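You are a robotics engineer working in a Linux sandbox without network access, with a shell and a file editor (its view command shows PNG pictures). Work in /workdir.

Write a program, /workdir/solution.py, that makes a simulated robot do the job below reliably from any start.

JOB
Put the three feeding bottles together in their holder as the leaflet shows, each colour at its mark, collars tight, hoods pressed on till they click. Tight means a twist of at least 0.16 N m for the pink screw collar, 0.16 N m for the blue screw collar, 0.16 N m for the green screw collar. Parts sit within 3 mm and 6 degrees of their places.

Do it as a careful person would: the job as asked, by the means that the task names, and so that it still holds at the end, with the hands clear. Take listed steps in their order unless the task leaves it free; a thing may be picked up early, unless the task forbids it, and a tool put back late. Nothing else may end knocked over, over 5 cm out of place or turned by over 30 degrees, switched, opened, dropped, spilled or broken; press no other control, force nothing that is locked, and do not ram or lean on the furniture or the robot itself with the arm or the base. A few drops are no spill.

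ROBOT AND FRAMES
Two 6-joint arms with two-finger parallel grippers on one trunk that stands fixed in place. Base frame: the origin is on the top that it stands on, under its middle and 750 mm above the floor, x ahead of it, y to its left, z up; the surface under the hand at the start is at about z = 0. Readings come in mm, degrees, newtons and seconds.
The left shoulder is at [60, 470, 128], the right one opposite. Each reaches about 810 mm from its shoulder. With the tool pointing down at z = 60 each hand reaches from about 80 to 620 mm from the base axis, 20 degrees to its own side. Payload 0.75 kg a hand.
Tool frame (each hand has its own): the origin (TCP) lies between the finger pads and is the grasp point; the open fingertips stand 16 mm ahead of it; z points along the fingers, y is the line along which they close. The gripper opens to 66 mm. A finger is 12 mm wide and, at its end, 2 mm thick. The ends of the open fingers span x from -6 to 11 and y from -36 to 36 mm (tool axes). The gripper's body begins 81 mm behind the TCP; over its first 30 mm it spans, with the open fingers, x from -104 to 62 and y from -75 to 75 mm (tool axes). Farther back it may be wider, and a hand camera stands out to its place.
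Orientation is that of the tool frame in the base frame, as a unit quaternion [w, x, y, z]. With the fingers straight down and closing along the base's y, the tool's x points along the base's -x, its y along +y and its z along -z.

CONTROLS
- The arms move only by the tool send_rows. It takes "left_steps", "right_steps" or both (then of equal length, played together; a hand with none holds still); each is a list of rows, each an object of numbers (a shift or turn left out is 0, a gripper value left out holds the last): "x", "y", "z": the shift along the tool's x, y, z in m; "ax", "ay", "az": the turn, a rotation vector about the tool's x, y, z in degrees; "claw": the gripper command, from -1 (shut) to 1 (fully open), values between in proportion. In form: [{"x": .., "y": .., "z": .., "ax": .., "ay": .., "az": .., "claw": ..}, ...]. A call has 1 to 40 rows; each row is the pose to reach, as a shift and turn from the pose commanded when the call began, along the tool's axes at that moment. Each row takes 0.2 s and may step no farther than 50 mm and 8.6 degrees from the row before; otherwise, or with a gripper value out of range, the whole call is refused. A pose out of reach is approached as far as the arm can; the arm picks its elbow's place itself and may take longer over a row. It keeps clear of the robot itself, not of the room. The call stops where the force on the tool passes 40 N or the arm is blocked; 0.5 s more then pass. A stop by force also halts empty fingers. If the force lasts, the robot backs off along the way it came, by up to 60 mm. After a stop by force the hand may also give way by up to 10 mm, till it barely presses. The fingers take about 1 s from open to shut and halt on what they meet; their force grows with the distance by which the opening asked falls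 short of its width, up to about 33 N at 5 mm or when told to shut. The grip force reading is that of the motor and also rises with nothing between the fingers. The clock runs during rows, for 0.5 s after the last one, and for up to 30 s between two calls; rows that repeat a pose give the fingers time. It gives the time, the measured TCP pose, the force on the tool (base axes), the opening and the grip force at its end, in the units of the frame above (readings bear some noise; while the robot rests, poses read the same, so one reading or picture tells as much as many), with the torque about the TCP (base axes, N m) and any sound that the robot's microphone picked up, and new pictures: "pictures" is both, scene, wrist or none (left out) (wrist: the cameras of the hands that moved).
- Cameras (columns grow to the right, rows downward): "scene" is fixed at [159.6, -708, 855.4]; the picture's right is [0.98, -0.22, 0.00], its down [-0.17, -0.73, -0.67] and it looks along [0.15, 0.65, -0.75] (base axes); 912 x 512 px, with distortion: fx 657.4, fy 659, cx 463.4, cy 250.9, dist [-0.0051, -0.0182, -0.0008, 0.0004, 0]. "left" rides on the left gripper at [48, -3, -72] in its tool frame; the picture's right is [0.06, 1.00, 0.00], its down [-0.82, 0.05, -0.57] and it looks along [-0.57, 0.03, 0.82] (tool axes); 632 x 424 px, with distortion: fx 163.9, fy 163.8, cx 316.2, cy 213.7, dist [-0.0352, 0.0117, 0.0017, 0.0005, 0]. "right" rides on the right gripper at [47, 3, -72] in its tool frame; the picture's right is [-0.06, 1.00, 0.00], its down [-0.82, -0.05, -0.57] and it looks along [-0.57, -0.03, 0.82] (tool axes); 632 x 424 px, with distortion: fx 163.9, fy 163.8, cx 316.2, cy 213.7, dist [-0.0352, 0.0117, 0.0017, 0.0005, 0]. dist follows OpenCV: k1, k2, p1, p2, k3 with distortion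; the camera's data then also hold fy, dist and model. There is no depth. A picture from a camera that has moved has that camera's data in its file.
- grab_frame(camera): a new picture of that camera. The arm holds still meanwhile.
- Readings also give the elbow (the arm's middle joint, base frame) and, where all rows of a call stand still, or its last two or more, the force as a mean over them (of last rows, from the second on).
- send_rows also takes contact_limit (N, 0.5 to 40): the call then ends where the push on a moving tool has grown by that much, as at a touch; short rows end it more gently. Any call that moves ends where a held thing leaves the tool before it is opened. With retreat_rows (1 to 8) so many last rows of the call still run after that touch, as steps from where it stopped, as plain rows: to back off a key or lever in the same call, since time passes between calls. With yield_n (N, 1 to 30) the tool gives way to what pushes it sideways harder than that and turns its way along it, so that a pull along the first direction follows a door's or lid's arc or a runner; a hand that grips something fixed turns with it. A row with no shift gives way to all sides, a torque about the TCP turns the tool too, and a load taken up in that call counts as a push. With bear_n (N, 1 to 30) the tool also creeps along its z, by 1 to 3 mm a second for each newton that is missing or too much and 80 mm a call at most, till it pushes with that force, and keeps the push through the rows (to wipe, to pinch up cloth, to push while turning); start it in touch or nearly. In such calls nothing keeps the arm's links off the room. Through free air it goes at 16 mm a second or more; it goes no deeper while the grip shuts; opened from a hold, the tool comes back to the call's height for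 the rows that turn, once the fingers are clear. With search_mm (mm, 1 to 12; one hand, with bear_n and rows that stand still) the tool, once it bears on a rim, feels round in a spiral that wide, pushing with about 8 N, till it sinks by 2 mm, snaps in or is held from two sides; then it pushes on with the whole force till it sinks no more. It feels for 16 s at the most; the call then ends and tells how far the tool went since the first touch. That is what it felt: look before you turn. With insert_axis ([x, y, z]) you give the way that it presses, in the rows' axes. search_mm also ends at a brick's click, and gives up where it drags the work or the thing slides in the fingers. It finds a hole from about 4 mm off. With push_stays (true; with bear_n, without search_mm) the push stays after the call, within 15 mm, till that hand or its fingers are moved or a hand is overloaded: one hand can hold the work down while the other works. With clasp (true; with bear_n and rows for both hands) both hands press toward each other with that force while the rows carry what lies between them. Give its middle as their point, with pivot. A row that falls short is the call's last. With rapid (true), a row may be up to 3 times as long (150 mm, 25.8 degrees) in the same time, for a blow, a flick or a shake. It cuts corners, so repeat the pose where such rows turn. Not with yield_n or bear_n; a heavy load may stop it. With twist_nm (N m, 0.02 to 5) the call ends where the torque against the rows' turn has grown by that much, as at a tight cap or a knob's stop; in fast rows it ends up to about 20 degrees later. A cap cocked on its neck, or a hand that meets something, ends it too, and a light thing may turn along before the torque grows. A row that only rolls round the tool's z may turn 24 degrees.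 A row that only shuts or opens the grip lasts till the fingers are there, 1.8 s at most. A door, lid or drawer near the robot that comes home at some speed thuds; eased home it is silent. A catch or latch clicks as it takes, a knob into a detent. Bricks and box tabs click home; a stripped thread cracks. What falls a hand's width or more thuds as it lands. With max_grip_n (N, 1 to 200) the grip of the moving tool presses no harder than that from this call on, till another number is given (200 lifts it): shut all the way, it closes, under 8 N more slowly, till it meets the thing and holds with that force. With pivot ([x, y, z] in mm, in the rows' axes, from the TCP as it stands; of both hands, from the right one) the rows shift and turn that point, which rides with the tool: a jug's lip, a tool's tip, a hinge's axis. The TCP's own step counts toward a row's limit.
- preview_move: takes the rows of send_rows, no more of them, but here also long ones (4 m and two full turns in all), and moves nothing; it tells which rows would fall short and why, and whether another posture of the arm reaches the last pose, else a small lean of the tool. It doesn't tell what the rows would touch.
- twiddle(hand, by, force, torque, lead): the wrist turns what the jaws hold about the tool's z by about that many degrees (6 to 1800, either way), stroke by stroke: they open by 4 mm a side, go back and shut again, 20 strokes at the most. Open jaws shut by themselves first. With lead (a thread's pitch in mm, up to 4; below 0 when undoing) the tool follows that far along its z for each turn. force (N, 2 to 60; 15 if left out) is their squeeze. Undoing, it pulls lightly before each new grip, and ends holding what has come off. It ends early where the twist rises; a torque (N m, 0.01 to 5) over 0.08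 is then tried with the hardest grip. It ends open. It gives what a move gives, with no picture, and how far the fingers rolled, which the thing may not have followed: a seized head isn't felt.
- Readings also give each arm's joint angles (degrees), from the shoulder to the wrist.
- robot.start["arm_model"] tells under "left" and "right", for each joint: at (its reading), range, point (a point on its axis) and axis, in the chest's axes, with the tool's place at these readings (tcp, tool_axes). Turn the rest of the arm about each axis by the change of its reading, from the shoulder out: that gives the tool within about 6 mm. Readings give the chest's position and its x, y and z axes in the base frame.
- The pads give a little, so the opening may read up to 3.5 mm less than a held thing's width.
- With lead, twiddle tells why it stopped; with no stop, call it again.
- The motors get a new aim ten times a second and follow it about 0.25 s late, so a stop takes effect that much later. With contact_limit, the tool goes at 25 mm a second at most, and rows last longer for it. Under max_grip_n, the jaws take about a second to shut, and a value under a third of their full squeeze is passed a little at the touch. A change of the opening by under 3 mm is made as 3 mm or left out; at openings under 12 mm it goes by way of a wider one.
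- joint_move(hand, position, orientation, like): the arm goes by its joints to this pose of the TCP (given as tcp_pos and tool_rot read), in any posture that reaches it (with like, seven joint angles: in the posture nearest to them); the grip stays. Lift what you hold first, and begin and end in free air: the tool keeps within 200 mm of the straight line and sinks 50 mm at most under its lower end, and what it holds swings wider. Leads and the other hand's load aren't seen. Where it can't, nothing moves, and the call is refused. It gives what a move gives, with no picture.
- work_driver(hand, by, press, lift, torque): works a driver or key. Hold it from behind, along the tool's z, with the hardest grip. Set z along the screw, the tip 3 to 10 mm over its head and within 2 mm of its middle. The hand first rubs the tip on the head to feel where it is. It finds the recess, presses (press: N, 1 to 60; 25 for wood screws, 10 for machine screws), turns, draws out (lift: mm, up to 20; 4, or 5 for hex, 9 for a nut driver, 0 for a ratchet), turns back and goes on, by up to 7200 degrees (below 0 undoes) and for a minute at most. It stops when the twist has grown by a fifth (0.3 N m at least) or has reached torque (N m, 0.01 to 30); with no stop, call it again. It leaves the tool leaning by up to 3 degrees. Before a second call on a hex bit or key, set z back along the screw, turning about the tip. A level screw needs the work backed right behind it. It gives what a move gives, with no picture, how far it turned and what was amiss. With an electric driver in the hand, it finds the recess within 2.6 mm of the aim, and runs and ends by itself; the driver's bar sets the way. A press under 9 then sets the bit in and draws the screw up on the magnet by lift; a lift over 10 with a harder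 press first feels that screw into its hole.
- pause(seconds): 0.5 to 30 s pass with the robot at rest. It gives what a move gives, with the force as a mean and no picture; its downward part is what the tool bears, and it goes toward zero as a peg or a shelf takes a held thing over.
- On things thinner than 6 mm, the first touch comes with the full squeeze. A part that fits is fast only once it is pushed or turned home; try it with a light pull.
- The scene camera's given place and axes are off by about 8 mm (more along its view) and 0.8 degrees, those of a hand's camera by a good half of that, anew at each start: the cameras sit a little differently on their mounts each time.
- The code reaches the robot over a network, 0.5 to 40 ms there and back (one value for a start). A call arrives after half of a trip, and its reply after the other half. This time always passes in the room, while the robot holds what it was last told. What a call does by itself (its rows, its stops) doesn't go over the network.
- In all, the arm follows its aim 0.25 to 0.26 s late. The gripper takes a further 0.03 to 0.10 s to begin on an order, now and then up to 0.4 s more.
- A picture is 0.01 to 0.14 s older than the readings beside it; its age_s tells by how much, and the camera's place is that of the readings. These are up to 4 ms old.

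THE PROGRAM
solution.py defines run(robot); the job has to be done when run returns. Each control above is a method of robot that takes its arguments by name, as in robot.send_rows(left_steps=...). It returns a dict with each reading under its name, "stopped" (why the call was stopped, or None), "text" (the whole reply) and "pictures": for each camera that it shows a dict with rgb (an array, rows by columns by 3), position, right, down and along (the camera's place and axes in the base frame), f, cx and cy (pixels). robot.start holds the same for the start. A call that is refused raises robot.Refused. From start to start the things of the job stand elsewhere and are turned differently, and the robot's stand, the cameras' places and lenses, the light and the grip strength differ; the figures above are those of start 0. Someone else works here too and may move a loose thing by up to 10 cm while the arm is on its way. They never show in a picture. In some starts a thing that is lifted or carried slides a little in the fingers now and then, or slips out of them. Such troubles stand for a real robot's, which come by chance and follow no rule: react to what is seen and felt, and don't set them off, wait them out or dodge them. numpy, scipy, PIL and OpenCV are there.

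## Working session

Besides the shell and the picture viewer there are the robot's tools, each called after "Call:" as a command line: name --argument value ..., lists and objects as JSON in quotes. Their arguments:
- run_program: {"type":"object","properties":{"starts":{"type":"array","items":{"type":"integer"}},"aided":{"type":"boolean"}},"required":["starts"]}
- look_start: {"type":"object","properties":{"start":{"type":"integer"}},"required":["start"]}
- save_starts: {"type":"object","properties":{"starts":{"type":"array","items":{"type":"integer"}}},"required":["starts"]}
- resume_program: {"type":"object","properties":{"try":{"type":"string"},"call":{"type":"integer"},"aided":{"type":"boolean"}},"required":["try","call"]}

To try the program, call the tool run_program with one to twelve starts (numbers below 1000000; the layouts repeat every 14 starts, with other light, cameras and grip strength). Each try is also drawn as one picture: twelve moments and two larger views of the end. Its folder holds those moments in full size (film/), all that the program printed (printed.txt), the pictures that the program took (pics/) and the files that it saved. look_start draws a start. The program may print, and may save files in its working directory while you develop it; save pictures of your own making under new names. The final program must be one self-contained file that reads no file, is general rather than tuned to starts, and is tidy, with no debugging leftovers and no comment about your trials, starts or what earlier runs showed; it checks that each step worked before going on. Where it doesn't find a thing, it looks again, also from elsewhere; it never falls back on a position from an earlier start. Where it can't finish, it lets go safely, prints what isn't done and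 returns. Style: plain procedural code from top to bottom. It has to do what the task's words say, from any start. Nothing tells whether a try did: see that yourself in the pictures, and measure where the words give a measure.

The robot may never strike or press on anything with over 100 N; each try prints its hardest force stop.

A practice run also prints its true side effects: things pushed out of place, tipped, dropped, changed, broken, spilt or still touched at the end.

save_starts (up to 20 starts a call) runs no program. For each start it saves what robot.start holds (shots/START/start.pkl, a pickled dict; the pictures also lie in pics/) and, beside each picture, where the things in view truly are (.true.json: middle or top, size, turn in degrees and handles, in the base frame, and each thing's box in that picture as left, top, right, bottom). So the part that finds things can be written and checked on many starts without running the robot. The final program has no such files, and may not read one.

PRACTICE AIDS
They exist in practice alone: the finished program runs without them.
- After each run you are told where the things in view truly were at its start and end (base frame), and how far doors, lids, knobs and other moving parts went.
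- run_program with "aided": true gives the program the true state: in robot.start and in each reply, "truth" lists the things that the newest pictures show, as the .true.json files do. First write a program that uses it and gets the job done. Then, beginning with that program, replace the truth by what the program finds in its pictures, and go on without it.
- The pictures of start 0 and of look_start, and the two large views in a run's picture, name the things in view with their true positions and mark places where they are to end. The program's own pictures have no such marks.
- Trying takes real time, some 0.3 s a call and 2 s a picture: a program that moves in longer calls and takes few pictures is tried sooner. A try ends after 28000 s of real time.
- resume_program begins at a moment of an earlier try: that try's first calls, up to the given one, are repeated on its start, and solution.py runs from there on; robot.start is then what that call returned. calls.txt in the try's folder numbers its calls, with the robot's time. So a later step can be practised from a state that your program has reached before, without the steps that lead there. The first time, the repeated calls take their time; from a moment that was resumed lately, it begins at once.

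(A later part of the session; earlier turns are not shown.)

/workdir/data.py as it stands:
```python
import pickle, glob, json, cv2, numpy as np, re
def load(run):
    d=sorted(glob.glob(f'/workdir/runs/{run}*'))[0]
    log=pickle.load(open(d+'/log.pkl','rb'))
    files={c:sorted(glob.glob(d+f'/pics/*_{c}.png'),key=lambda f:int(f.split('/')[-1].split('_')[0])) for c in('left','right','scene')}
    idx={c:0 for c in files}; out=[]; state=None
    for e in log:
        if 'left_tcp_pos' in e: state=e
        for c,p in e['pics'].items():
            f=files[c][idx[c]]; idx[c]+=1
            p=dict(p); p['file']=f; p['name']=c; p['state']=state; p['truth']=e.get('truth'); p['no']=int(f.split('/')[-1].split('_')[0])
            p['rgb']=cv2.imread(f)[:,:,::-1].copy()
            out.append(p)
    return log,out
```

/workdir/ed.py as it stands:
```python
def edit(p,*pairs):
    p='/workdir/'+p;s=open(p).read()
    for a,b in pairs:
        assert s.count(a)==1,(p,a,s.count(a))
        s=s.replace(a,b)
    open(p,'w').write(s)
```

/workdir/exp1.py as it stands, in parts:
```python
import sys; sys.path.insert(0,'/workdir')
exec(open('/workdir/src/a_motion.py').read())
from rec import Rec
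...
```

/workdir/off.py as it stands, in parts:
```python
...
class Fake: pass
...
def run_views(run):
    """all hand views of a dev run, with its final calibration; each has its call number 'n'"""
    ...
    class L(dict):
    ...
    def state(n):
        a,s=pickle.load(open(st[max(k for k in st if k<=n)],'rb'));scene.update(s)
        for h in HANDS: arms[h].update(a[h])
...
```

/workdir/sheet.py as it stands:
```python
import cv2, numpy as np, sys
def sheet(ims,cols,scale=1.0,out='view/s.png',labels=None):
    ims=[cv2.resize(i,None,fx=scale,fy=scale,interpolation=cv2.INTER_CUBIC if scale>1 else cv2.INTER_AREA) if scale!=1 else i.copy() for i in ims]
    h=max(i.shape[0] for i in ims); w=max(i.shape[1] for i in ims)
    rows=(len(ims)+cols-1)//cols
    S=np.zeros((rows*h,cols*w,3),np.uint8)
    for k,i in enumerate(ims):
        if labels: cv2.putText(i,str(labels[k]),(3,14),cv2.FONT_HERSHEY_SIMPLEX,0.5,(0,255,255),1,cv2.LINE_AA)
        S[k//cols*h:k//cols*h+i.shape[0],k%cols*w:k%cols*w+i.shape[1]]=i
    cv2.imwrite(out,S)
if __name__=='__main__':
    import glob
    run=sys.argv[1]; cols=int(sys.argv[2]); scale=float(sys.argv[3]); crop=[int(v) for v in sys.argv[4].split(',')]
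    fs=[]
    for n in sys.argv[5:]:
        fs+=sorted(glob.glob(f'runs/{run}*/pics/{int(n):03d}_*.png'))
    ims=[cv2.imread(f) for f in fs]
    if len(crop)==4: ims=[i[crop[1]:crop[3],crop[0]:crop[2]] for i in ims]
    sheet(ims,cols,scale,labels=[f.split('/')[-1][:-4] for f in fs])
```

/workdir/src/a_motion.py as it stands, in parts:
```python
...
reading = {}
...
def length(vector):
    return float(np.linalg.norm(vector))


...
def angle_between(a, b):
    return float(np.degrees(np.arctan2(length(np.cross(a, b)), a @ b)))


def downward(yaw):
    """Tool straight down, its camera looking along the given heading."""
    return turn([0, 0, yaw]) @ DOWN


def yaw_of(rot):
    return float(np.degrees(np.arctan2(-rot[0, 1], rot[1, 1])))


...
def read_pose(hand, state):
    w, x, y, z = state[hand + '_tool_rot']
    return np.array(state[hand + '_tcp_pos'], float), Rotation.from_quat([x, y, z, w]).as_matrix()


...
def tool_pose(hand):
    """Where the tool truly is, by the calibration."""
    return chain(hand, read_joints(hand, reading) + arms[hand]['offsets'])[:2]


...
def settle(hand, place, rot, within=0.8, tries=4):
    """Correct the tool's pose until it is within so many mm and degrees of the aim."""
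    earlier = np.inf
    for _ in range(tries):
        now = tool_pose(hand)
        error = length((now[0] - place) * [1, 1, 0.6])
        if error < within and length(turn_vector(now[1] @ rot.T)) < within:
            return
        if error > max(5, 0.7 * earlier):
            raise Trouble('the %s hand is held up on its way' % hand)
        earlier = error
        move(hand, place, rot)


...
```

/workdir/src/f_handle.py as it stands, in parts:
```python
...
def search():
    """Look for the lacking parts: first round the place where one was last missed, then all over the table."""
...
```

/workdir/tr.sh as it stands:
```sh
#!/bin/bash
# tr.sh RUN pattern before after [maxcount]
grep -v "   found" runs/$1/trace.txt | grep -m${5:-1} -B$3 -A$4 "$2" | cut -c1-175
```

Call:
run_program --starts '[111,117,120,102,112,115,118,113,107,136]' --aided true

```text
start 111: the program ran to its end; ended at 1249 s after 793 calls; force stops 0; side effects: none; picture: runs/024_start111/film.png
truly, at the start (base frame, mm): bottle holder middle [276.0, 178.0, 17.0], turned -90.0 degrees; pink feeding bottle middle [370.0, 445.0, 64.0], turned -90.0 degrees; air vent tube middle [289.0, 343.0, 45.0], turned 17.0 degrees; rubber teat middle [232.0, -20.0, 28.0], turned -90.0 degrees; blue feeding bottle middle [370.0, 370.0, 64.0], turned -90.0 degrees; air vent tube middle [227.0, 342.0, 45.0], turned 102.0 degrees; rubber teat middle [240.0, -111.0, 28.0], turned 106.0 degrees; green feeding bottle middle [331.0, 549.0, 64.0], turned -66.0 degrees; air vent tube middle [192.0, 435.0, 45.0], turned 103.0 degrees; rubber teat middle [215.0, -218.0, 25.0], turned 81.0 degrees; pink screw collar middle [298.0, -182.0, 21.0], turned 0.0 degrees; pink teat hood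 middle [405.0, -95.0, 29.0], turned -90.0 degrees; blue screw collar middle [315.0, -20.0, 21.0], turned -90.0 degrees; blue teat hood middle [405.0, -170.0, 29.0], turned -90.0 degrees; green screw collar middle [315.0, -95.0, 21.0], turned -90.0 degrees; green teat hood middle [405.0, -20.0, 29.0], turned -90.0 degrees
truly, at the end (base frame, mm): bottle holder middle [277.0, 178.0, 17.0], turned -90.0 degrees; pink feeding bottle middle [283.0, 260.0, 67.0], turned -156.0 degrees; blue feeding bottle middle [283.0, 178.0, 67.0], turned -126.0 degrees; air vent tube middle [283.0, 259.0, 100.0], turned 120.0 degrees; green feeding bottle middle [283.0, 96.0, 67.0], turned -158.0 degrees; pink screw collar middle [283.0, 260.0, 124.0], turned 151.0 degrees; pink teat hood middle [283.0, 260.0, 152.0], turned -113.0 degrees; blue screw collar middle [283.0, 178.0, 124.0], turned 65.0 degrees; blue teat hood middle [283.0, 178.0, 152.0], turned -70.0 degrees; green screw collar middle [283.0, 96.0, 124.0], turned 43.0 degrees; green teat hood middle [283.0, 96.0, 152.0], turned -177.0 degrees; teat drying board middle [321.0, -94.0, 4.0], turned -90.0 degrees; lantern base middle [437.0, 190.0, 20.0], turned -91.0 degrees; bottle drying board middle [310.0, 445.0, 23.0], turned -90.0 degrees; rice bowl middle [480.0, -340.0, 32.0], turned -90.0 degrees; chayote middle [280.0, -500.0, 34.0], turned -130.0 degrees
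sim 1249 real 1926 cpu 131 calls 794 mem 194

start 117: the program ran to its end; ended at 1188 s after 721 calls; force stops 0; side effects: none; picture: runs/024_start117/film.png
truly, at the start (base frame, mm): bottle holder middle [215.0, 156.0, 17.0], turned -39.0 degrees; pink feeding bottle middle [370.0, 445.0, 64.0], turned -90.0 degrees; air vent tube middle [203.0, 511.0, 45.0], turned -100.0 degrees; rubber teat middle [216.0, -23.0, 28.0], turned 151.0 degrees; blue feeding bottle middle [370.0, 370.0, 64.0], turned -90.0 degrees; air vent tube middle [250.0, 445.0, 45.0], turned -90.0 degrees; rubber teat middle [232.0, -95.0, 28.0], turned -90.0 degrees; green feeding bottle middle [370.0, 520.0, 64.0], turned -90.0 degrees; air vent tube middle [234.0, 374.0, 45.0], turned 30.0 degrees; rubber teat middle [224.0, -205.0, 28.0], turned -53.0 degrees; pink screw collar middle [315.0, -170.0, 21.0], turned -90.0 degrees; pink teat hood middle [405.0, -95.0, 29.0], turned -90.0 degrees; blue screw collar middle [302.0, -11.0, 21.0], turned 4.0 degrees; blue teat hood middle [405.0, -170.0, 29.0], turned -90.0 degrees; green screw collar middle [326.0, -89.0, 21.0], turned 179.0 degrees; green teat hood middle [405.0, -20.0, 29.0], turned -90.0 degrees
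truly, at the end (base frame, mm): bottle holder middle [215.0, 156.0, 17.0], turned -39.0 degrees; pink feeding bottle middle [156.0, 212.0, 67.0], turned -162.0 degrees; blue feeding bottle middle [219.0, 160.0, 67.0], turned 113.0 degrees; green feeding bottle middle [283.0, 108.0, 67.0], turned -74.0 degrees; pink screw collar middle [156.0, 212.0, 124.0], turned 100.0 degrees; pink teat hood middle [156.0, 212.0, 152.0], turned -96.0 degrees; blue screw collar middle [219.0, 160.0, 124.0], turned 104.0 degrees; blue teat hood middle [219.0, 160.0, 151.0], turned -75.0 degrees; green screw collar middle [283.0, 108.0, 124.0], turned 17.0 degrees; green teat hood middle [283.0, 108.0, 152.0], turned -102.0 degrees; lantern base middle [445.0, 175.0, 20.0], turned -90.0 degrees; teat drying board middle [320.0, -94.0, 4.0], turned -90.0 degrees; bottle drying board middle [310.0, 445.0, 23.0], turned -90.0 degrees; chayote middle [280.0, -500.0, 34.0], turned -130.0 degrees; rice bowl middle [480.0, -340.0, 32.0], turned -90.0 degrees; white basket middle [310.0, -480.0, 28.0], turned -90.0 degrees
the left hand is held up on its way
sim 1188 real 1786 cpu 104 calls 722 mem 194

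start 120: the program ran to its end; ended at 1306 s after 806 calls; force stops 0; side effects: none; picture: runs/024_start120/film.png
truly, at the start (base frame, mm): bottle holder middle [259.0, 171.0, 17.0], turned -88.0 degrees; pink feeding bottle middle [359.0, 442.0, 64.0], turned -91.0 degrees; air vent tube middle [262.0, 515.0, 45.0], turned -139.0 degrees; rubber teat middle [246.0, 2.0, 28.0], turned -17.0 degrees; blue feeding bottle middle [358.0, 367.0, 64.0], turned -91.0 degrees; air vent tube middle [239.0, 444.0, 45.0], turned -91.0 degrees; rubber teat middle [177.0, -29.0, 24.0], turned 138.0 degrees; green feeding bottle middle [376.0, 535.0, 64.0], turned -117.0 degrees; air vent tube middle [291.0, 347.0, 45.0], turned 135.0 degrees; rubber teat middle [218.0, -147.0, 28.0], turned -32.0 degrees; pink screw collar middle [302.0, -187.0, 21.0], turned 97.0 degrees; pink teat hood middle [405.0, -95.0, 29.0], turned -90.0 degrees; blue screw collar middle [315.0, -20.0, 21.0], turned -90.0 degrees; blue teat hood middle [405.0, -170.0, 29.0], turned -90.0 degrees; green screw collar middle [336.0, -111.0, 21.0], turned -176.0 degrees; green teat hood middle [405.0, -20.0, 29.0], turned -90.0 degrees
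truly, at the end (base frame, mm): bottle holder middle [259.0, 170.0, 17.0], turned -88.0 degrees; pink feeding bottle middle [262.0, 252.0, 67.0], turned 175.0 degrees; blue feeding bottle middle [265.0, 170.0, 67.0], turned 158.0 degrees; green feeding bottle middle [268.0, 88.0, 67.0], turned -122.0 degrees; pink screw collar middle [262.0, 252.0, 124.0], turned -80.0 degrees; pink teat hood middle [262.0, 252.0, 151.0], turned -67.0 degrees; blue screw collar middle [265.0, 170.0, 124.0], turned 50.0 degrees; blue teat hood middle [265.0, 170.0, 152.0], turned -17.0 degrees; green screw collar middle [268.0, 88.0, 124.0], turned 24.0 degrees; green teat hood middle [268.0, 88.0, 152.0], turned -68.0 degrees; bottle drying board middle [299.0, 443.0, 23.0], turned -91.0 degrees; teat drying board middle [320.0, -95.0, 4.0], turned -90.0 degrees; lantern base middle [445.0, 175.0, 20.0], turned -90.0 degrees; chayote middle [280.0, -500.0, 34.0], turned -130.0 degrees; rice bowl middle [480.0, -340.0, 32.0], turned -90.0 degrees; white basket middle [310.0, -480.0, 28.0], turned -90.0 degrees
the green collar is not where it was
the left hand is held up on its way
the left hand is held up on its way
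the green hood does not sit in its place
sim 1306 real 1991 cpu 113 calls 807 mem 194

start 102: the program ran to its end; ended at 1197 s after 736 calls; force stops 0; side effects: none; picture: runs/024_start102/film.png
truly, at the start (base frame, mm): bottle holder middle [227.0, 168.0, 17.0], turned -91.0 degrees; pink feeding bottle middle [370.0, 445.0, 64.0], turned -90.0 degrees; air vent tube middle [208.0, 533.0, 45.0], turned 31.0 degrees; rubber teat middle [253.0, -34.0, 28.0], turned -25.0 degrees; blue feeding bottle middle [370.0, 370.0, 64.0], turned -90.0 degrees; air vent tube middle [205.0, 405.0, 45.0], turned -135.0 degrees; rubber teat middle [182.0, -36.0, 26.0], turned 72.0 degrees; green feeding bottle middle [400.0, 547.0, 64.0], turned 11.0 degrees; air vent tube middle [279.0, 529.0, 45.0], turned 124.0 degrees; rubber teat middle [240.0, -120.0, 28.0], turned -173.0 degrees; pink screw collar middle [315.0, -170.0, 21.0], turned -90.0 degrees; pink teat hood middle [405.0, -95.0, 29.0], turned -90.0 degrees; blue screw collar middle [315.0, -20.0, 21.0], turned -90.0 degrees; blue teat hood middle [405.0, -170.0, 29.0], turned -90.0 degrees; green screw collar middle [315.0, -95.0, 21.0], turned -90.0 degrees; green teat hood middle [405.0, -20.0, 29.0], turned -90.0 degrees
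truly, at the end (base frame, mm): bottle holder middle [227.0, 167.0, 17.0], turned -91.0 degrees; blue feeding bottle middle [233.0, 167.0, 67.0], turned 167.0 degrees; green feeding bottle middle [232.0, 85.0, 67.0], turned -63.0 degrees; blue screw collar middle [233.0, 167.0, 124.0], turned 89.0 degrees; blue teat hood middle [233.0, 167.0, 152.0], turned -121.0 degrees; green screw collar middle [232.0, 85.0, 124.0], turned 77.0 degrees; green teat hood middle [232.0, 85.0, 152.0], turned -120.0 degrees; lantern base middle [429.0, 189.0, 20.0], turned -88.0 degrees; teat drying board middle [321.0, -95.0, 4.0], turned -90.0 degrees; bottle drying board middle [310.0, 445.0, 23.0], turned -90.0 degrees; rice bowl middle [480.0, -340.0, 32.0], turned -90.0 degrees; chayote middle [280.0, -500.0, 34.0], turned -130.0 degrees; white basket middle [310.0, -480.0, 28.0], turned -90.0 degrees; bamboo post middle [588.0, 235.0, 90.0], turned 0.0 degrees; bamboo post middle [588.0, 295.0, 90.0], turned 0.0 degrees; gold bead middle [588.0, 165.0, 18.0], turned 0.0 degrees
sim 1197 real 1818 cpu 118 calls 737 mem 194

start 112: the program ran to its end; ended at 1313 s after 790 calls; force stops 0; side effects: none; picture: runs/024_start112/film.png
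truly, at the start (base frame, mm): bottle holder middle [240.0, 117.0, 17.0], turned 71.0 degrees; pink feeding bottle middle [354.0, 406.0, 64.0], turned -89.0 degrees; air vent tube middle [296.0, 353.0, 45.0], turned 175.0 degrees; rubber teat middle [188.0, -80.0, 28.0], turned -19.0 degrees; blue feeding bottle middle [355.0, 331.0, 64.0], turned -89.0 degrees; air vent tube middle [217.0, 499.0, 45.0], turned -38.0 degrees; rubber teat middle [215.0, -147.0, 28.0], turned -91.0 degrees; green feeding bottle middle [353.0, 481.0, 64.0], turned -89.0 degrees; air vent tube middle [226.0, 303.0, 45.0], turned 56.0 degrees; rubber teat middle [232.0, -211.0, 28.0], turned -179.0 degrees; pink screw collar middle [296.0, -224.0, 21.0], turned -91.0 degrees; pink teat hood middle [388.0, -152.0, 29.0], turned -91.0 degrees; blue screw collar middle [300.0, -74.0, 21.0], turned -91.0 degrees; blue teat hood middle [386.0, -227.0, 29.0], turned -91.0 degrees; green screw collar middle [315.0, -151.0, 21.0], turned -2.0 degrees; green teat hood middle [390.0, -77.0, 29.0], turned -91.0 degrees
truly, at the end (base frame, mm): bottle holder middle [239.0, 117.0, 17.0], turned 72.0 degrees; pink feeding bottle middle [208.0, 40.0, 67.0], turned -129.0 degrees; blue feeding bottle middle [234.0, 118.0, 67.0], turned -171.0 degrees; green feeding bottle middle [260.0, 196.0, 67.0], turned -139.0 degrees; air vent tube middle [208.0, 40.0, 100.0], turned 97.0 degrees; pink screw collar middle [208.0, 40.0, 124.0], turned 167.0 degrees; pink teat hood middle [208.0, 40.0, 152.0], turned -142.0 degrees; blue screw collar middle [234.0, 118.0, 124.0], turned 59.0 degrees; blue teat hood middle [234.0, 118.0, 152.0], turned -103.0 degrees; green screw collar middle [260.0, 196.0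, 124.0], turned -107.0 degrees; green teat hood middle [260.0, 196.0, 152.0], turned 123.0 degrees; teat drying board middle [300.0, -146.0, 4.0], turned -92.0 degrees; bottle drying board middle [294.0, 405.0, 23.0], turned -89.0 degrees; rice bowl middle [480.0, -390.0, 32.0], turned -90.0 degrees; lantern base middle [439.0, 111.0, 20.0], turned -93.0 degrees; white basket middle [310.0, -530.0, 28.0], turned -90.0 degrees
the tube is not where it was
the left hand is held up on its way
sim 1313 real 1984 cpu 116 calls 791 mem 194

start 115: the program ran to its end; ended at 1306 s after 819 calls; force stops 0; side effects: none; picture: runs/024_start115/film.png
truly, at the start (base frame, mm): bottle holder middle [242.0, 186.0, 17.0], turned -81.0 degrees; pink feeding bottle middle [370.0, 445.0, 64.0], turned -90.0 degrees; air vent tube middle [309.0, 429.0, 45.0], turned 81.0 degrees; rubber teat middle [232.0, -20.0, 28.0], turned -90.0 degrees; blue feeding bottle middle [370.0, 370.0, 64.0], turned -90.0 degrees; air vent tube middle [307.0, 494.0, 45.0], turned 106.0 degrees; rubber teat middle [226.0, -78.0, 28.0], turned -79.0 degrees; green feeding bottle middle [370.0, 520.0, 64.0], turned -90.0 degrees; air vent tube middle [211.0, 493.0, 20.0], turned 89.0 degrees; rubber teat middle [214.0, -203.0, 28.0], turned 161.0 degrees; pink screw collar middle [303.0, -185.0, 21.0], turned 100.0 degrees; pink teat hood middle [405.0, -95.0, 29.0], turned -90.0 degrees; blue screw collar middle [315.0, -20.0, 21.0], turned -90.0 degrees; blue teat hood middle [405.0, -170.0, 29.0], turned -90.0 degrees; green screw collar middle [315.0, -95.0, 21.0], turned -90.0 degrees; green teat hood middle [405.0, -20.0, 29.0], turned -90.0 degrees
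truly, at the end (base frame, mm): bottle holder middle [242.0, 186.0, 17.0], turned -81.0 degrees; pink feeding bottle middle [235.0, 267.0, 67.0], turned 128.0 degrees; blue feeding bottle middle [248.0, 186.0, 67.0], turned 97.0 degrees; green feeding bottle middle [262.0, 105.0, 67.0], turned -177.0 degrees; pink screw collar middle [235.0, 267.0, 124.0], turned 178.0 degrees; pink teat hood middle [235.0, 267.0, 151.0], turned -108.0 degrees; blue screw collar middle [248.0, 186.0, 124.0], turned -18.0 degrees; blue teat hood middle [248.0, 186.0, 151.0], turned -98.0 degrees; green screw collar middle [262.0, 105.0, 124.0], turned 67.0 degrees; green teat hood middle [262.0, 105.0, 152.0], turned -102.0 degrees; teat drying board middle [320.0, -95.0, 4.0], turned -90.0 degrees; bottle drying board middle [310.0, 445.0, 23.0], turned -90.0 degrees; lantern base middle [431.0, 154.0, 20.0], turned -90.0 degrees; rice bowl middle [480.0, -340.0, 32.0], turned -90.0 degrees; chayote middle [280.0, -500.0, 34.0], turned -130.0 degrees; white basket middle [310.0, -480.0, 28.0], turned -90.0 degrees
sim 1306 real 1937 cpu 124 calls 820 mem 194

start 118: the program ran to its end; ended at 1253 s after 768 calls; force stops 0; side effects: none; picture: runs/024_start118/film.png
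truly, at the start (base frame, mm): bottle holder middle [268.0, 167.0, 17.0], turned -91.0 degrees; pink feeding bottle middle [370.0, 445.0, 64.0], turned -90.0 degrees; air vent tube middle [213.0, 444.0, 45.0], turned -15.0 degrees; rubber teat middle [242.0, -13.0, 28.0], turned 48.0 degrees; blue feeding bottle middle [370.0, 370.0, 64.0], turned -90.0 degrees; air vent tube middle [279.0, 459.0, 45.0], turned -75.0 degrees; rubber teat middle [217.0, -105.0, 28.0], turned -98.0 degrees; green feeding bottle middle [372.0, 535.0, 64.0], turned 128.0 degrees; air vent tube middle [181.0, 539.0, 37.0], turned -58.0 degrees; rubber teat middle [188.0, -162.0, 28.0], turned -109.0 degrees; pink screw collar middle [289.0, -190.0, 21.0], turned -98.0 degrees; pink teat hood middle [388.0, -128.0, 29.0], turned -98.0 degrees; blue screw collar middle [309.0, -41.0, 21.0], turned -98.0 degrees; blue teat hood middle [378.0, -202.0, 29.0], turned -98.0 degrees; green screw collar middle [299.0, -116.0, 21.0], turned -98.0 degrees; green teat hood middle [398.0, -53.0, 29.0], turned -98.0 degrees
truly, at the end (base frame, mm): bottle holder middle [268.0, 166.0, 17.0], turned -91.0 degrees; pink feeding bottle middle [275.0, 247.0, 67.0], turned -157.0 degrees; blue feeding bottle middle [274.0, 166.0, 67.0], turned -150.0 degrees; green feeding bottle middle [274.0, 84.0, 67.0], turned 66.0 degrees; pink screw collar middle [275.0, 247.0, 124.0], turned 33.0 degrees; pink teat hood middle [275.0, 247.0, 151.0], turned -91.0 degrees; blue screw collar middle [274.0, 166.0, 124.0], turned 105.0 degrees; blue teat hood middle [274.0, 166.0, 152.0], turned -93.0 degrees; green screw collar middle [274.0, 84.0, 124.0], turned 39.0 degrees; green teat hood middle [274.0,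 84.0, 151.0], turned 150.0 degrees; teat drying board middle [305.0, -116.0, 4.0], turned -98.0 degrees; lantern base middle [426.0, 176.0, 20.0], turned -88.0 degrees; bottle drying board middle [310.0, 445.0, 23.0], turned -90.0 degrees; chayote middle [280.0, -500.0, 34.0], turned -130.0 degrees; rice bowl middle [480.0, -340.0, 32.0], turned -90.0 degrees; white basket middle [310.0, -480.0, 28.0], turned -90.0 degrees
the left hand is held up on its way
sim 1253 real 1921 cpu 112 calls 769 mem 194

start 113: the program ran to its end; ended at 1279 s after 795 calls; force stops 0; side effects: none; picture: runs/024_start113/film.png
truly, at the start (base frame, mm): bottle holder middle [238.0, 180.0, 17.0], turned -81.0 degrees; pink feeding bottle middle [370.0, 445.0, 64.0], turned -90.0 degrees; air vent tube middle [249.0, 461.0, 45.0], turned 99.0 degrees; rubber teat middle [193.0, -53.0, 28.0], turned -77.0 degrees; blue feeding bottle middle [370.0, 370.0, 64.0], turned -90.0 degrees; air vent tube middle [193.0, 401.0, 45.0], turned -91.0 degrees; rubber teat middle [220.0, -108.0, 28.0], turned -87.0 degrees; green feeding bottle middle [403.0, 540.0, 64.0], turned -102.0 degrees; air vent tube middle [285.0, 354.0, 45.0], turned -21.0 degrees; rubber teat middle [222.0, -165.0, 28.0], turned 173.0 degrees; pink screw collar middle [307.0, -178.0, 21.0], turned -87.0 degrees; pink teat hood middle [392.0, -98.0, 29.0], turned -87.0 degrees; blue screw collar middle [298.0, -29.0, 21.0], turned -87.0 degrees; blue teat hood middle [397.0, -173.0, 29.0], turned -87.0 degrees; green screw collar middle [302.0, -103.0, 21.0], turned -87.0 degrees; green teat hood middle [388.0, -23.0, 29.0], turned -87.0 degrees
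truly, at the end (base frame, mm): bottle holder middle [238.0, 179.0, 17.0], turned -81.0 degrees; pink feeding bottle middle [232.0, 261.0, 67.0], turned 128.0 degrees; blue feeding bottle middle [244.0, 180.0, 67.0], turned 180.0 degrees; green feeding bottle middle [257.0, 99.0, 67.0], turned -171.0 degrees; pink screw collar middle [232.0, 261.0, 124.0], turned 49.0 degrees; pink teat hood middle [232.0, 261.0, 151.0], turned -58.0 degrees; blue screw collar middle [244.0, 180.0, 124.0], turned 83.0 degrees; blue teat hood middle [244.0, 180.0, 152.0], turned -91.0 degrees; green screw collar middle [257.0, 99.0, 124.0], turned 73.0 degrees; green teat hood middle [257.0, 99.0, 152.0], turned -127.0 degrees; lantern base middle [429.0, 197.0, 20.0], turned -94.0 degrees; teat drying board middle [308.0, -104.0, 4.0], turned -87.0 degrees; bottle drying board middle [310.0, 445.0, 23.0], turned -90.0 degrees; rice bowl middle [480.0, -340.0, 32.0], turned -90.0 degrees; chayote middle [280.0, -500.0, 34.0], turned -130.0 degrees; white basket middle [310.0, -480.0, 28.0], turned -90.0 degrees
the pink collar does not sit in its place
the pink collar does not sit in its place
the pink collar does not sit in its place
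sim 1279 real 1908 cpu 113 calls 796 mem 194

start 107: the program ran to its end; ended at 1289 s after 813 calls; force stops 0; side effects: none; picture: runs/024_start107/film.png
truly, at the start (base frame, mm): bottle holder middle [261.0, 166.0, 17.0], turned -86.0 degrees; pink feeding bottle middle [370.0, 445.0, 64.0], turned -90.0 degrees; air vent tube middle [288.0, 491.0, 45.0], turned -125.0 degrees; rubber teat middle [176.0, -36.0, 24.0], turned -25.0 degrees; blue feeding bottle middle [370.0, 370.0, 64.0], turned -90.0 degrees; air vent tube middle [181.0, 372.0, 37.0], turned 151.0 degrees; rubber teat middle [251.0, -106.0, 28.0], turned -169.0 degrees; green feeding bottle middle [372.0, 550.0, 64.0], turned -106.0 degrees; air vent tube middle [305.0, 418.0, 45.0], turned 11.0 degrees; rubber teat middle [232.0, -170.0, 28.0], turned -90.0 degrees; pink screw collar middle [335.0, -199.0, 21.0], turned -34.0 degrees; pink teat hood middle [405.0, -95.0, 29.0], turned -90.0 degrees; blue screw collar middle [315.0, -20.0, 21.0], turned -90.0 degrees; blue teat hood middle [405.0, -170.0, 29.0], turned -90.0 degrees; green screw collar middle [315.0, -95.0, 21.0], turned -90.0 degrees; green teat hood middle [405.0, -20.0, 29.0], turned -90.0 degrees
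truly, at the end (base frame, mm): bottle holder middle [261.0, 166.0, 17.0], turned -87.0 degrees; pink feeding bottle middle [263.0, 248.0, 67.0], turned -161.0 degrees; blue feeding bottle middle [267.0, 166.0, 67.0], turned 176.0 degrees; green feeding bottle middle [272.0, 84.0, 67.0], turned 175.0 degrees; pink teat hood middle [263.0, 248.0, 152.0], turned -89.0 degrees; blue screw collar middle [267.0, 166.0, 124.0], turned 83.0 degrees; blue teat hood middle [267.0, 166.0, 152.0], turned -28.0 degrees; green screw collar middle [272.0, 84.0, 124.0], turned 61.0 degrees; green teat hood middle [272.0, 84.0, 152.0], turned -99.0 degrees; lantern base middle [428.0, 170.0, 20.0], turned -87.0 degrees; teat drying board middle [320.0, -95.0, 4.0], turned -90.0 degrees; bottle drying board middle [310.0, 445.0, 23.0], turned -90.0 degrees; rice bowl middle [480.0, -340.0, 32.0], turned -90.0 degrees; chayote middle [280.0, -500.0, 34.0], turned -130.0 degrees; white basket middle [310.0, -480.0, 28.0], turned -90.0 degrees; bamboo post middle [588.0, 295.0, 90.0], turned 0.0 degrees
the teat is not where it was
the left hand is held up on its way
sim 1289 real 1849 cpu 113 calls 814 mem 194

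start 136: the program ran to its end; ended at 1241 s after 775 calls; force stops 0; side effects: none; picture: runs/024_start136/film.png
truly, at the start (base frame, mm): bottle holder middle [273.0, 172.0, 17.0], turned 90.0 degrees; pink feeding bottle middle [354.0, 461.0, 64.0], turned -84.0 degrees; air vent tube middle [253.0, 558.0, 45.0], turned 55.0 degrees; rubber teat middle [237.0, -38.0, 28.0], turned 101.0 degrees; blue feeding bottle middle [361.0, 387.0, 64.0], turned -84.0 degrees; air vent tube middle [195.0, 448.0, 45.0], turned -30.0 degrees; rubber teat middle [237.0, -128.0, 28.0], turned -165.0 degrees; green feeding bottle middle [346.0, 536.0, 64.0], turned -84.0 degrees; air vent tube middle [268.0, 409.0, 45.0], turned 64.0 degrees; rubber teat middle [179.0, -212.0, 24.0], turned 109.0 degrees; pink screw collar middle [303.0, -200.0, 21.0], turned -53.0 degrees; pink teat hood middle [405.0, -95.0, 29.0], turned -90.0 degrees; blue screw collar middle [335.0, -2.0, 21.0], turned 62.0 degrees; blue teat hood middle [405.0, -170.0, 29.0], turned -90.0 degrees; green screw collar middle [315.0, -95.0, 21.0], turned -90.0 degrees; green teat hood middle [405.0, -20.0, 29.0], turned -90.0 degrees
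truly, at the end (base frame, mm): bottle holder middle [272.0, 171.0, 17.0], turned 90.0 degrees; pink feeding bottle middle [266.0, 89.0, 67.0], turned -132.0 degrees; blue feeding bottle middle [266.0, 171.0, 67.0], turned 177.0 degrees; green feeding bottle middle [267.0, 253.0, 67.0], turned 170.0 degrees; pink screw collar middle [266.0, 89.0, 124.0], turned 129.0 degrees; pink teat hood middle [266.0, 89.0, 152.0], turned -17.0 degrees; blue screw collar middle [266.0, 171.0, 124.0], turned -152.0 degrees; blue teat hood middle [266.0, 171.0, 152.0], turned -123.0 degrees; green screw collar middle [267.0, 253.0, 124.0], turned 30.0 degrees; green teat hood middle [267.0, 253.0, 152.0], turned -124.0 degrees; teat drying board middle [320.0, -95.0, 4.0], turned -90.0 degrees; lantern base middle [437.0, 166.0, 20.0], turned -88.0 degrees; bottle drying board middle [294.0, 456.0, 23.0], turned -84.0 degrees; chayote middle [280.0, -500.0, 34.0], turned -130.0 degrees; rice bowl middle [480.0, -340.0, 32.0], turned -90.0 degrees; white basket middle [310.0, -480.0, 28.0], turned -90.0 degrees
the left hand is held up on its way
sim 1241 real 1863 cpu 105 calls 776 mem 195
```

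```bash
cd /workdir
cp -r src src_024; for r in 117 112 118 107 136 120; do echo == $r; ./tr.sh 024_start$r "held up" 3 1 | cut -c1-130; done
cat > fin.py <<'EOF'
"""fin.py RUNPREFIX: last known truth of all stack parts (aided runs)"""
import pickle,sys,glob,numpy as np
for d in sorted(glob.glob('runs/%s*'%sys.argv[1])):
    log=pickle.load(open(d+'/log.pkl','rb'));last={}
    for e in log:
        for t in e.get('truth') or []:
            if t['name'].split()[0] in('pink','blue','green') or 'holder' in t['name']: last[t['name']]=t
    out=[]
    for c in('pink','blue','green'):
        b,k,h=(last.get(c+n) for n in(' feeding bottle',' screw collar',' teat hood'))
        out.append('%s %d/%d/%d t%d'%(c,b['centre'][2],k['centre'][2],h['centre'][2],max(b['tilt'],k['tilt'],h['tilt'])))
    print(d[5:],out)
EOF
python3 fin.py 024_start102
```

```text
== 117
[401 673s]    grip 49.5 30.0
[402 680s]      bear 18 [279.1 109.4 127.2] [-0.4, 0.3, 3.4] Mz -0.03 q6 -58 stopped in row 30 (left hand): the torque grew by the
[403 682s]      bear 2 [279.2 109.4 127.1] [-1.0, 1.8, 6.0] Mz -0.07 q6 -58  
[406 686s] TROUBLE the left hand is held up on its way
[409 690s] TIGHTEN green
== 112
[539 898s]    grip 49.8 33.2
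[540 905s]      bear 18 [204.7  34.2 126.6] [0.1, 2.8, 0.7] Mz -0.01 q6 -60 stopped in row 30 (left hand): the torque grew by the 
[541 907s]      bear 2 [204.5  33.1 126.6] [-1.5, 2.0, 8.5] Mz -0.02 q6 -59  
[544 912s] TROUBLE the left hand is held up on its way
[547 915s] TIGHTEN pink
== 118
[334 559s]    grip 49.8 33.0
[335 567s]      bear 18 [275.6 160.1 129.5] [-0.7, 0.8, 4.7] Mz -0.05 q6 -56 stopped in row 29 (left hand): the torque grew by the
[336 568s]      bear 2 [275.7 160.1 129.6] [-0.9, 1.1, 4.2] Mz -0.04 q6 -56  
[339 574s] TROUBLE the left hand is held up on its way
[342 577s] TIGHTEN blue
== 107
[567 917s]    seated pink collar 2 [-0.   0.   0.   0.  -0.1  0. ] s0.78/0.81 TRUE [263, 248, 124] t0 y156
[567 917s] TAKE left green hood [397.8 -17.1  29.7] t0.9 s0.89/0.49 a12 h1.7 tries2 TRUE [405, -20, 29] t0 y-90
[570 922s]    look [ 4.9 -0.  -0.7 -0.2 -0.9  0. ] green hood [402.7 -17.1  29. ] t0.2 s0.86/1.00 ERR [-2.3  2.9 -0. ] t0/0
[571 924s] TROUBLE the left hand is held up on its way
[574 927s] TAKE right pink hood [402.4 -91.6  27.9] t0.3 s0.84/1.00 a6 h0.7 tries0 TRUE [405, -95, 29] t0 y-90
== 136
[537 866s]    grip 49.5 27.6
[538 873s]      bear 18 [265.2  85.6 127.3] [0.2, 0.5, 1.5] Mz -0.05 q6 -67 stopped in row 30 (left hand): the torque grew by the 
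[539 875s]      bear 2 [265.3  85.5 127.2] [0.5, 0.5, 6.2] Mz 0.0 q6 -67  
[542 880s] TROUBLE the left hand is held up on its way
[545 883s] TIGHTEN pink
== 120
[511 834s]    grip 49.9 32.9
[512 841s]      bear 18 [268.7  83.1 127.1] [-1.5, 1.9, 3.3] Mz -0.09 q6 -58 stopped in row 30 (left hand): the torque grew by the
[513 842s]      bear 2 [268.7  83.1 127.1] [0.1, 2.4, 5.4] Mz -0.04 q6 -58  
[516 848s] TROUBLE the left hand is held up on its way
[519 851s] TIGHTEN green
024_start102 ['pink 67/124/152 t0', 'blue 67/124/152 t0', 'green 67/124/152 t0']
```

```bash
cd /workdir; cat > t16.py <<'EOF'
exec(open("off.py").read())
def show(run,a,b,h='left'):
    V=run_views(run);V.state(a)
    for e in V.log[a:b]:
        if h+'_tcp_pos' not in e: continue
        reading.update(e);p,R=tool_pose(h);rows=e['args'].get(h+'_steps') or [{}]
        print(e['n'],len(rows),{k:v for k,v in e['args'].items() if not k.endswith('steps')},'last',np.array([rows[-1].get(k,0)*1000 for k in 'xyz']+[rows[-1].get('az',0)]),'->',p,'tilt %.1f'%angle_between(R[:,2],-UP),'q6 %.0f'%e[h+'_joint angles'][-1],'F',e[h+'_force'],'w',e[h+'_grip_width'])
if __name__=='__main__': show(sys.argv[1],int(sys.argv[2]),int(sys.argv[3]),*sys.argv[4:])
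EOF
python3 t16.py 024_start117 395 408; python3 t16.py 024_start107 568 573
```

```text
395 1 {'max_grip_n': 200} last [0 0 0 0] -> [278.78 113.85 132.91] tilt 0.2 q6 -155 F [-0.9, 0.7, 1.1] w 65.7
396 14 {} last [   0.      0.      0.   -314.56] -> [278.89 115.08 130.68] tilt 0.6 q6 159 F [1.4, 0.0, 1.0] w 65.7
397 3 {} last [  5.09   1.82 -16.25  -0.44] -> [278.39 112.83 135.94] tilt 0.6 q6 160 F [1.7, -1.6, -2.1] w 65.7
398 3 {} last [-1.4  -1.91 10.03  0.38] -> [279.38 112.82 136.54] tilt 0.7 q6 160 F [-2.8, 4.6, -1.2] w 65.7
399 3 {} last [-0.77  0.74  3.19 -0.33] -> [279.92 113.04 134.26] tilt 0.3 q6 160 F [-1.5, 1.8, 0.6] w 65.7
400 3 {} last [-1.4   2.06 -7.    0.43] -> [279.18 112.45 133.49] tilt 0.1 q6 160 F [4.4, -6.3, 0.3] w 65.7
401 1 {'max_grip_n': 200} last [0 0 0 0] -> [278.88 112.95 133.58] tilt 0.2 q6 160 F [1.8, -1.8, 0.3] w 49.5
402 39 {'bear_n': 18, 'twist_nm': 0.19} last [  0.   0.   0. 315.] -> [279.12 109.36 127.23] tilt 2.9 q6 -58 F [-0.4, 0.3, 3.4] w 48.8
403 6 {'bear_n': 2} last [0 0 0 0] -> [279.19 109.36 127.1 ] tilt 3.1 q6 -58 F [-1.0, 1.8, 6.0] w 48.8
404 1 {'max_grip_n': 200} last [0 0 0 0] -> [280.15 108.44 126.87] tilt 3.4 q6 -57 F [0.4, -0.5, 2.2] w 65.7
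405 10 {} last [   0.      0.      0.   -217.43] -> [279.85 108.34 126.27] tilt 3.4 q6 160 F [0.6, -1.1, 1.0] w 65.7
406 3 {} last [-3.75 -2.62  2.2  -0.83] -> [279.03 113.1  122.55] tilt 1.2 q6 161 F [-2.7, 5.3, -0.9] w 65.7
407 2 {} last [0 0 0 0] -> [279.11 113.   122.62] tilt 1.1 q6 161 F [-2.1, 4.7, -0.9] w 65.7
568 13 {} last [-186.55 -218.71   26.07   51.48] -> [389.47  -9.42 186.21] tilt 11.4 q6 -9 F [-6.4, 8.9, -3.4] w 60.6
569 6 {} last [ 26.98  12.16 100.23  -1.61] -> [392.21  -3.6   75.43] tilt 10.7 q6 -10 F [5.3, -5.4, 1.2] w 60.6
571 3 {} last [-10.32   3.46  -1.72   0.4 ] -> [399.2   -9.41  86.1 ] tilt 12.8 q6 -10 F [-4.5, 6.5, -0.3] w 60.6
572 2 {} last [0 0 0 0] -> [399.4   -9.51  86.1 ] tilt 12.8 q6 -10 F [-6.2, 6.5, 0.0] w 60.6
```

```bash
cd /workdir; python3 - <<'EOF'
from ed import edit
edit('src/a_motion.py',
('''        if error > max(5, 0.7 * earlier):''','''        if error > max(4, 0.7 * earlier) and length(reading[hand + '_force']) > 16:'''))
EOF
./tr.sh 024_start113 "does not sit" 13 34 | grep -v "settle\|  bear" | cut -c1-140;  ./tr.sh 024_start120 "does not sit" 9 6 | cut -c1-140
```

```text
[496 809s]    holder [ 0.2 -0.6  0.   0.  -0.   0. ] s0.83/0.31
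[496 809s]    seated teat 1 [ 0.  -0.9  0.1  0.2  0.1  0. ] s0.72/1.00 
[501 817s]    ease 2 True [ 1.  -0.1  3.2] [-0.6, 0.8, 0.5] 
[505 821s]    ease 2 True [ 0.5 -0.9  4.5] [0.1, -0.6, 3.5] 
[510 828s]    seated pink collar 2 [ 1.1 -1.5  5.5  9.9  4.   0. ] s0.79/0.85 TRUE [232, 259, 131] t11 y-112
[510 828s]    holder [ 0.5  0.8 -0.  -0.  -0.   0.1] s0.86/0.53
[510 828s]    seated pink collar 2 [ 0.8 -2.2  5.5  9.9  4.   0. ] s0.79/0.85 TRUE [232, 259, 131] t11 y-112
[510 828s] STRAIGHTEN pink collar [225.1 261.7 133.5] t10.6 s0.79/0.85 TRUE [232, 259, 131] t11 y-112
[513 833s]    ease 1 True [-1.7  1.3 -0.2] [-0.6, -1.1, 2.4] 
[516 837s]    ease 1 True [ 0.6 -0.5  0.5] [1.3, -1.2, 3.0] 
[517 839s]    grip 51.7 19.4
[520 842s]    ease 1 True [ 0.5 -0.5  2.1] [1.3, 0.2, 4.2] 
[522 845s] TROUBLE the pink collar does not sit in its place
[528 853s]    seated pink collar 2 [ 1.  -2.2  5.8  8.4  5.6  0. ] s0.77/0.86 TRUE [232, 259, 131] t11 y-112
[528 853s]    holder [-0.5 -0.5  0.  -0.  -0.  -0.2] s0.79/0.53
[528 853s]    seated pink collar 2 [ 1.3 -1.7  5.8  8.3  5.5  0. ] s0.77/0.86 TRUE [232, 259, 131] t11 y-112
[528 853s] STRAIGHTEN pink collar [225.2 261.7 133.9] t10.0 s0.77/0.86 TRUE [232, 259, 131] t11 y-112
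[531 861s]    ease 1 True [-0.7  0.3 -0.3] [0.8, -0.9, 1.6] 
[532 862s]    ease 1 True [-0.6  0.1  0.1] [-0.1, -1.3, 2.6] 
[533 864s]    grip 50.8 17.5
[536 868s]    ease 1 True [ 1.  -0.7  2.7] [1.7, -1.6, 3.0] STOP
[538 870s] TROUBLE the pink collar does not sit in its place
[544 878s]    seated pink collar 2 [ 1.3 -1.4  6.3  8.3  5.7  0. ] s0.81/0.87 TRUE [232, 259, 131] t11 y-112
[544 878s]    holder [-0.1  0.   0.  -0.  -0.   0.1] s0.85/0.57
[544 878s]    seated pink collar 2 [ 1.5 -1.4  6.4  8.4  5.7  0. ] s0.80/0.87 TRUE [232, 259, 131] t11 y-112
[544 878s] STRAIGHTEN pink collar [225.3 262.  134.4] t10.1 s0.80/0.87 TRUE [232, 259, 131] t11 y-112
[548 886s]    ease 1 True [-2.7  0.1 -2. ] [0.1, -0.9, 2.2] 
[553 891s]    ease 1 True [-1.3  1.8  1.1] [0.3, -0.9, 1.2] 
[554 893s]    grip 51.5 19.1
[557 897s]    ease 1 True [ 0.9 -0.8  3.8] [0.3, -0.6, 2.6] STOP
[559 899s] TROUBLE the pink collar does not sit in its place
[565 907s]    seated pink collar 2 [ 0.3  0.   4.7 -0.3  0.5  0. ] s0.82/0.92 TRUE [231, 261, 128] t0 y-109
[565 907s]    seated pink collar 2 [ 0.   0.   0.  -0.1  0.2  0. ] s0.82/0.91 TRUE [231, 261, 128] t0 y-109
[565 907s] TIGHTEN pink
[567 911s]    holder [-0.3  0.6 -0.   0.   0.  -0. ] s0.87/0.25
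[569 915s]    ease 1 True [ 0.2 -1.   2. ] [1.0, 0.0, 3.2] 
[572 919s]    ease 1 True [1.3 0.1 0.3] [1.1, 0.3, 2.6] 
[574 922s]    grip 49.3 32.8
[581 936s]    grip 49.7 32.9
[587 951s]    grip 49.7 33.2
[604 987s]    seated green hood 2 [ -1.8 -14.9  -6.1  16.8   0.6  -0.1] s0.49/0.67 TRUE [263, 101, 152] t20 y-111
[604 987s]    seated green hood 2 [ 6.2 -1.8 -0.9 -2.8 -9.   1.6] s0.14/0.68 TRUE [263, 101, 152] t20 y-111
[604 987s]    seated green hood 2 [-5.6  0.9 -1.2 -8.4 -1.  -1.7] s0.05/0.74 TRUE [263, 101, 152] t20 y-111
[604 987s]    seated green hood 2 [ 9.5 -4.5  0.3  6.9 -6.4  1.7] s0.16/0.67 TRUE [263, 101, 152] t20 y-111
[604 987s]    seated green hood 2 [ 4.7  6.8  4.1  3.6 -9.6 -0.4] s0.20/0.63 TRUE [263, 101, 152] t20 y-111
[604 987s]    seated green hood 2 [ -8.5   4.5   9.9  -7.6 -12.3  -3.6] s0.05/0.71 TRUE [263, 101, 152] t20 y-111
[604 987s]    seated green hood 2 [-4.5  1.3 -0.8  0.7  2.4  0.6] s0.02/0.69 TRUE [263, 101, 152] t20 y-111
[604 987s]    seated green hood 2 [-1.3  0.1 -0.4  0.   0.6  0.1] s0.00/0.64 TRUE [263, 101, 152] t20 y-111
[604 987s]    seated green hood 2 [ 0.  -0.1  0.1 -0.  -0.   0. ] s0.01/0.67 TRUE [263, 101, 152] t20 y-111
[604 987s] TROUBLE the green hood does not sit in its place
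[606 991s] TAKE left green hood [263.  101.9 153.9] t19.6 s0.71/1.00 a6 h1.6 tries2 TRUE [263, 101, 152] t20 y-111
[609 997s]    look [ -0.5   0.1  -1.1  -4.  -11.7   3.8] green hood [262.4 102.  152.8] t28.3 s0.78/1.00 ERR [-0.6  1.   0.8] t28/20
[612 1003s]    ease 1 True [ 0.1  0.9 -1. ] [0.0, 0.6, 2.7] 
[615 1007s]    ease 1 True [-0.4 -0.8  0.8] [0.3, -0.5, 1.9] 
[616 1008s]    grip 49.0 9.9
[618 1010s]    held [-0.   1.1 -0.5  1.4 -0.3  0.1] s0.71/0.73 ERR [-0.6  1.3  0.8] t27/22 w49.0
```

```bash
cd /workdir; cat > t17.py <<'EOF'
exec(open("off.py").read())
import re
rows=[]
for d in sorted(glob.glob('runs/%s*'%sys.argv[1])):
    log=pickle.load(open(d+'/log.pkl','rb'));L=open(d+'/trace.txt').read().split('\n')
    for i,l in enumerate(L):
        if ' SET ' not in l: continue
        col=l.split()[-1];n0=int(l[1:].split()[0]);j=i+1
        while j<len(L) and not re.search('seated.* 2 \[|TROUBLE',L[j]): j+=1
        blk=L[i:j+1];es=[int(x[1:].split()[0]) for x in blk if ' ease ' in x]
        st=pickle.load(open(d+'/state_%d.pkl'%n0,'rb'));kind=st[0]['left']['held']['kind']
        if len(es)<2: continue
        cnt=int(re.search(r'ease (\d)',[x for x in blk if ' ease ' in x][1]).group(1));n=es[1]-cnt;e=log[n];tr=e['truth']
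        near=lambda k,p:min([t for t in tr if t['name'].endswith(k)] or [None],key=lambda t:t and length(np.array(t['centre'])[:2]-p[:2])-t['centre'][2]*.01)
        p,R=read_pose('left',e);part=near(kind,p);b=near('bottle',p)
        if kind=='bottle' or not part or not b: continue
        off=(np.array(part['centre'])-b['centre'])*[1,1,0];o=off@downward(yaw_of(R))
        m=re.search(r'TRUE.* t(\d+)',blk[-1])
        rows.append((kind,d[-3:],col,o[0],o[1],part['tilt'],b['tilt'],int(m.group(1)) if m else -1,angle_between(R[:,2],-UP),n))
for k in KINDS[1:]:
    r=[x for x in rows if x[0]==k];a=np.array([x[3:5] for x in r]);print(k,len(r),'mean',a.mean(0),'sd',a.std(0),'max',np.linalg.norm(a,axis=1).max().round(1))
    for x in r:
        if x[7]>2 or np.hypot(x[3],x[4])>3.1: print('   ',x[1],x[2],'off %.1f %.1f tilt %d bottle %d after %d slant %.0f call %d'%x[3:])
EOF
python3 t17.py 024
```

```text
tube 30 mean [ 0.05 -0.23] sd [0.72 1.11] max 2.2
teat 30 mean [0.03 0.2 ] sd [1.13 1.04] max 3.0
collar 30 mean [ 0.06 -0.13] sd [1.26 1.27] max 3.2
    111 pink off 0.7 3.1 tilt 1 bottle 0 after 0 slant 2 call 522
    113 pink off -2.0 -0.3 tilt 7 bottle 0 after 11 slant 2 call 503
hood 31 mean [ 7.9  -0.14] sd [0.75 0.52] max 10.0
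    102 green off 6.0 0.4 tilt 12 bottle 0 after 0 slant 28 call 549
    102 pink off 7.0 0.6 tilt 11 bottle 0 after 0 slant 15 call 628
    102 blue off 7.1 -0.4 tilt 12 bottle 0 after 0 slant 16 call 697
    107 pink off 7.3 0.2 tilt 12 bottle 0 after 0 slant 15 call 626
    107 blue off 8.0 0.2 tilt 12 bottle 0 after 0 slant 14 call 703
    107 green off 7.1 0.1 tilt 13 bottle 0 after 0 slant 14 call 775
    111 blue off 8.5 0.2 tilt 12 bottle 0 after 0 slant 11 call 612
    111 pink off 8.0 -0.3 tilt 12 bottle 0 after 0 slant 11 call 685
    111 green off 8.0 -0.4 tilt 12 bottle 0 after 0 slant 11 call 753
    112 green off 8.1 -0.2 tilt 12 bottle 0 after 0 slant 11 call 623
    112 blue off 8.2 -0.3 tilt 13 bottle 0 after 0 slant 11 call 688
    112 pink off 8.2 -0.3 tilt 13 bottle 0 after 0 slant 12 call 755
    113 green off 8.2 0.5 tilt 12 bottle 0 after 0 slant 26 call 615
    113 pink off 7.1 -0.5 tilt 11 bottle 0 after 0 slant 14 call 690
    113 blue off 8.1 0.4 tilt 11 bottle 0 after 0 slant 14 call 760
    115 blue off 8.0 0.2 tilt 12 bottle 0 after 0 slant 9 call 638
    115 pink off 8.2 -0.6 tilt 12 bottle 0 after 0 slant 9 call 706
    115 green off 8.0 1.2 tilt 12 bottle 0 after 0 slant 10 call 780
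    117 green off 7.6 -0.7 tilt 12 bottle 0 after 0 slant 27 call 548
    117 pink off 7.6 -0.4 tilt 12 bottle 0 after 0 slant 14 call 621
    117 blue off 7.8 0.2 tilt 12 bottle 0 after 0 slant 12 call 686
    118 blue off 7.9 -0.9 tilt 12 bottle 0 after 0 slant 10 call 592
    118 pink off 7.0 0.2 tilt 12 bottle 0 after 0 slant 10 call 663
    118 green off 7.0 -0.8 tilt 12 bottle 0 after 0 slant 11 call 731
    120 green off 10.0 -0.6 tilt 12 bottle 0 after 20 slant 24 call 595
    120 green off 8.2 0.8 tilt 14 bottle 0 after 0 slant 7 call 623
    120 pink off 8.6 -0.4 tilt 12 bottle 0 after 0 slant 11 call 696
    120 blue off 8.0 -0.9 tilt 11 bottle 0 after 0 slant 11 call 767
    136 green off 9.0 -0.6 tilt 13 bottle 0 after 0 slant 24 call 595
    136 pink off 8.0 -0.6 tilt 12 bottle 0 after 0 slant 11 call 663
    136 blue off 9.1 -0.3 tilt 12 bottle 0 after 0 slant 12 call 737/workdir/t17.py:9: SyntaxWarning: invalid escape sequence '\['
  while j<len(L) and not re.search('seated.* 2 \[|TROUBLE',L[j]): j+=1
```

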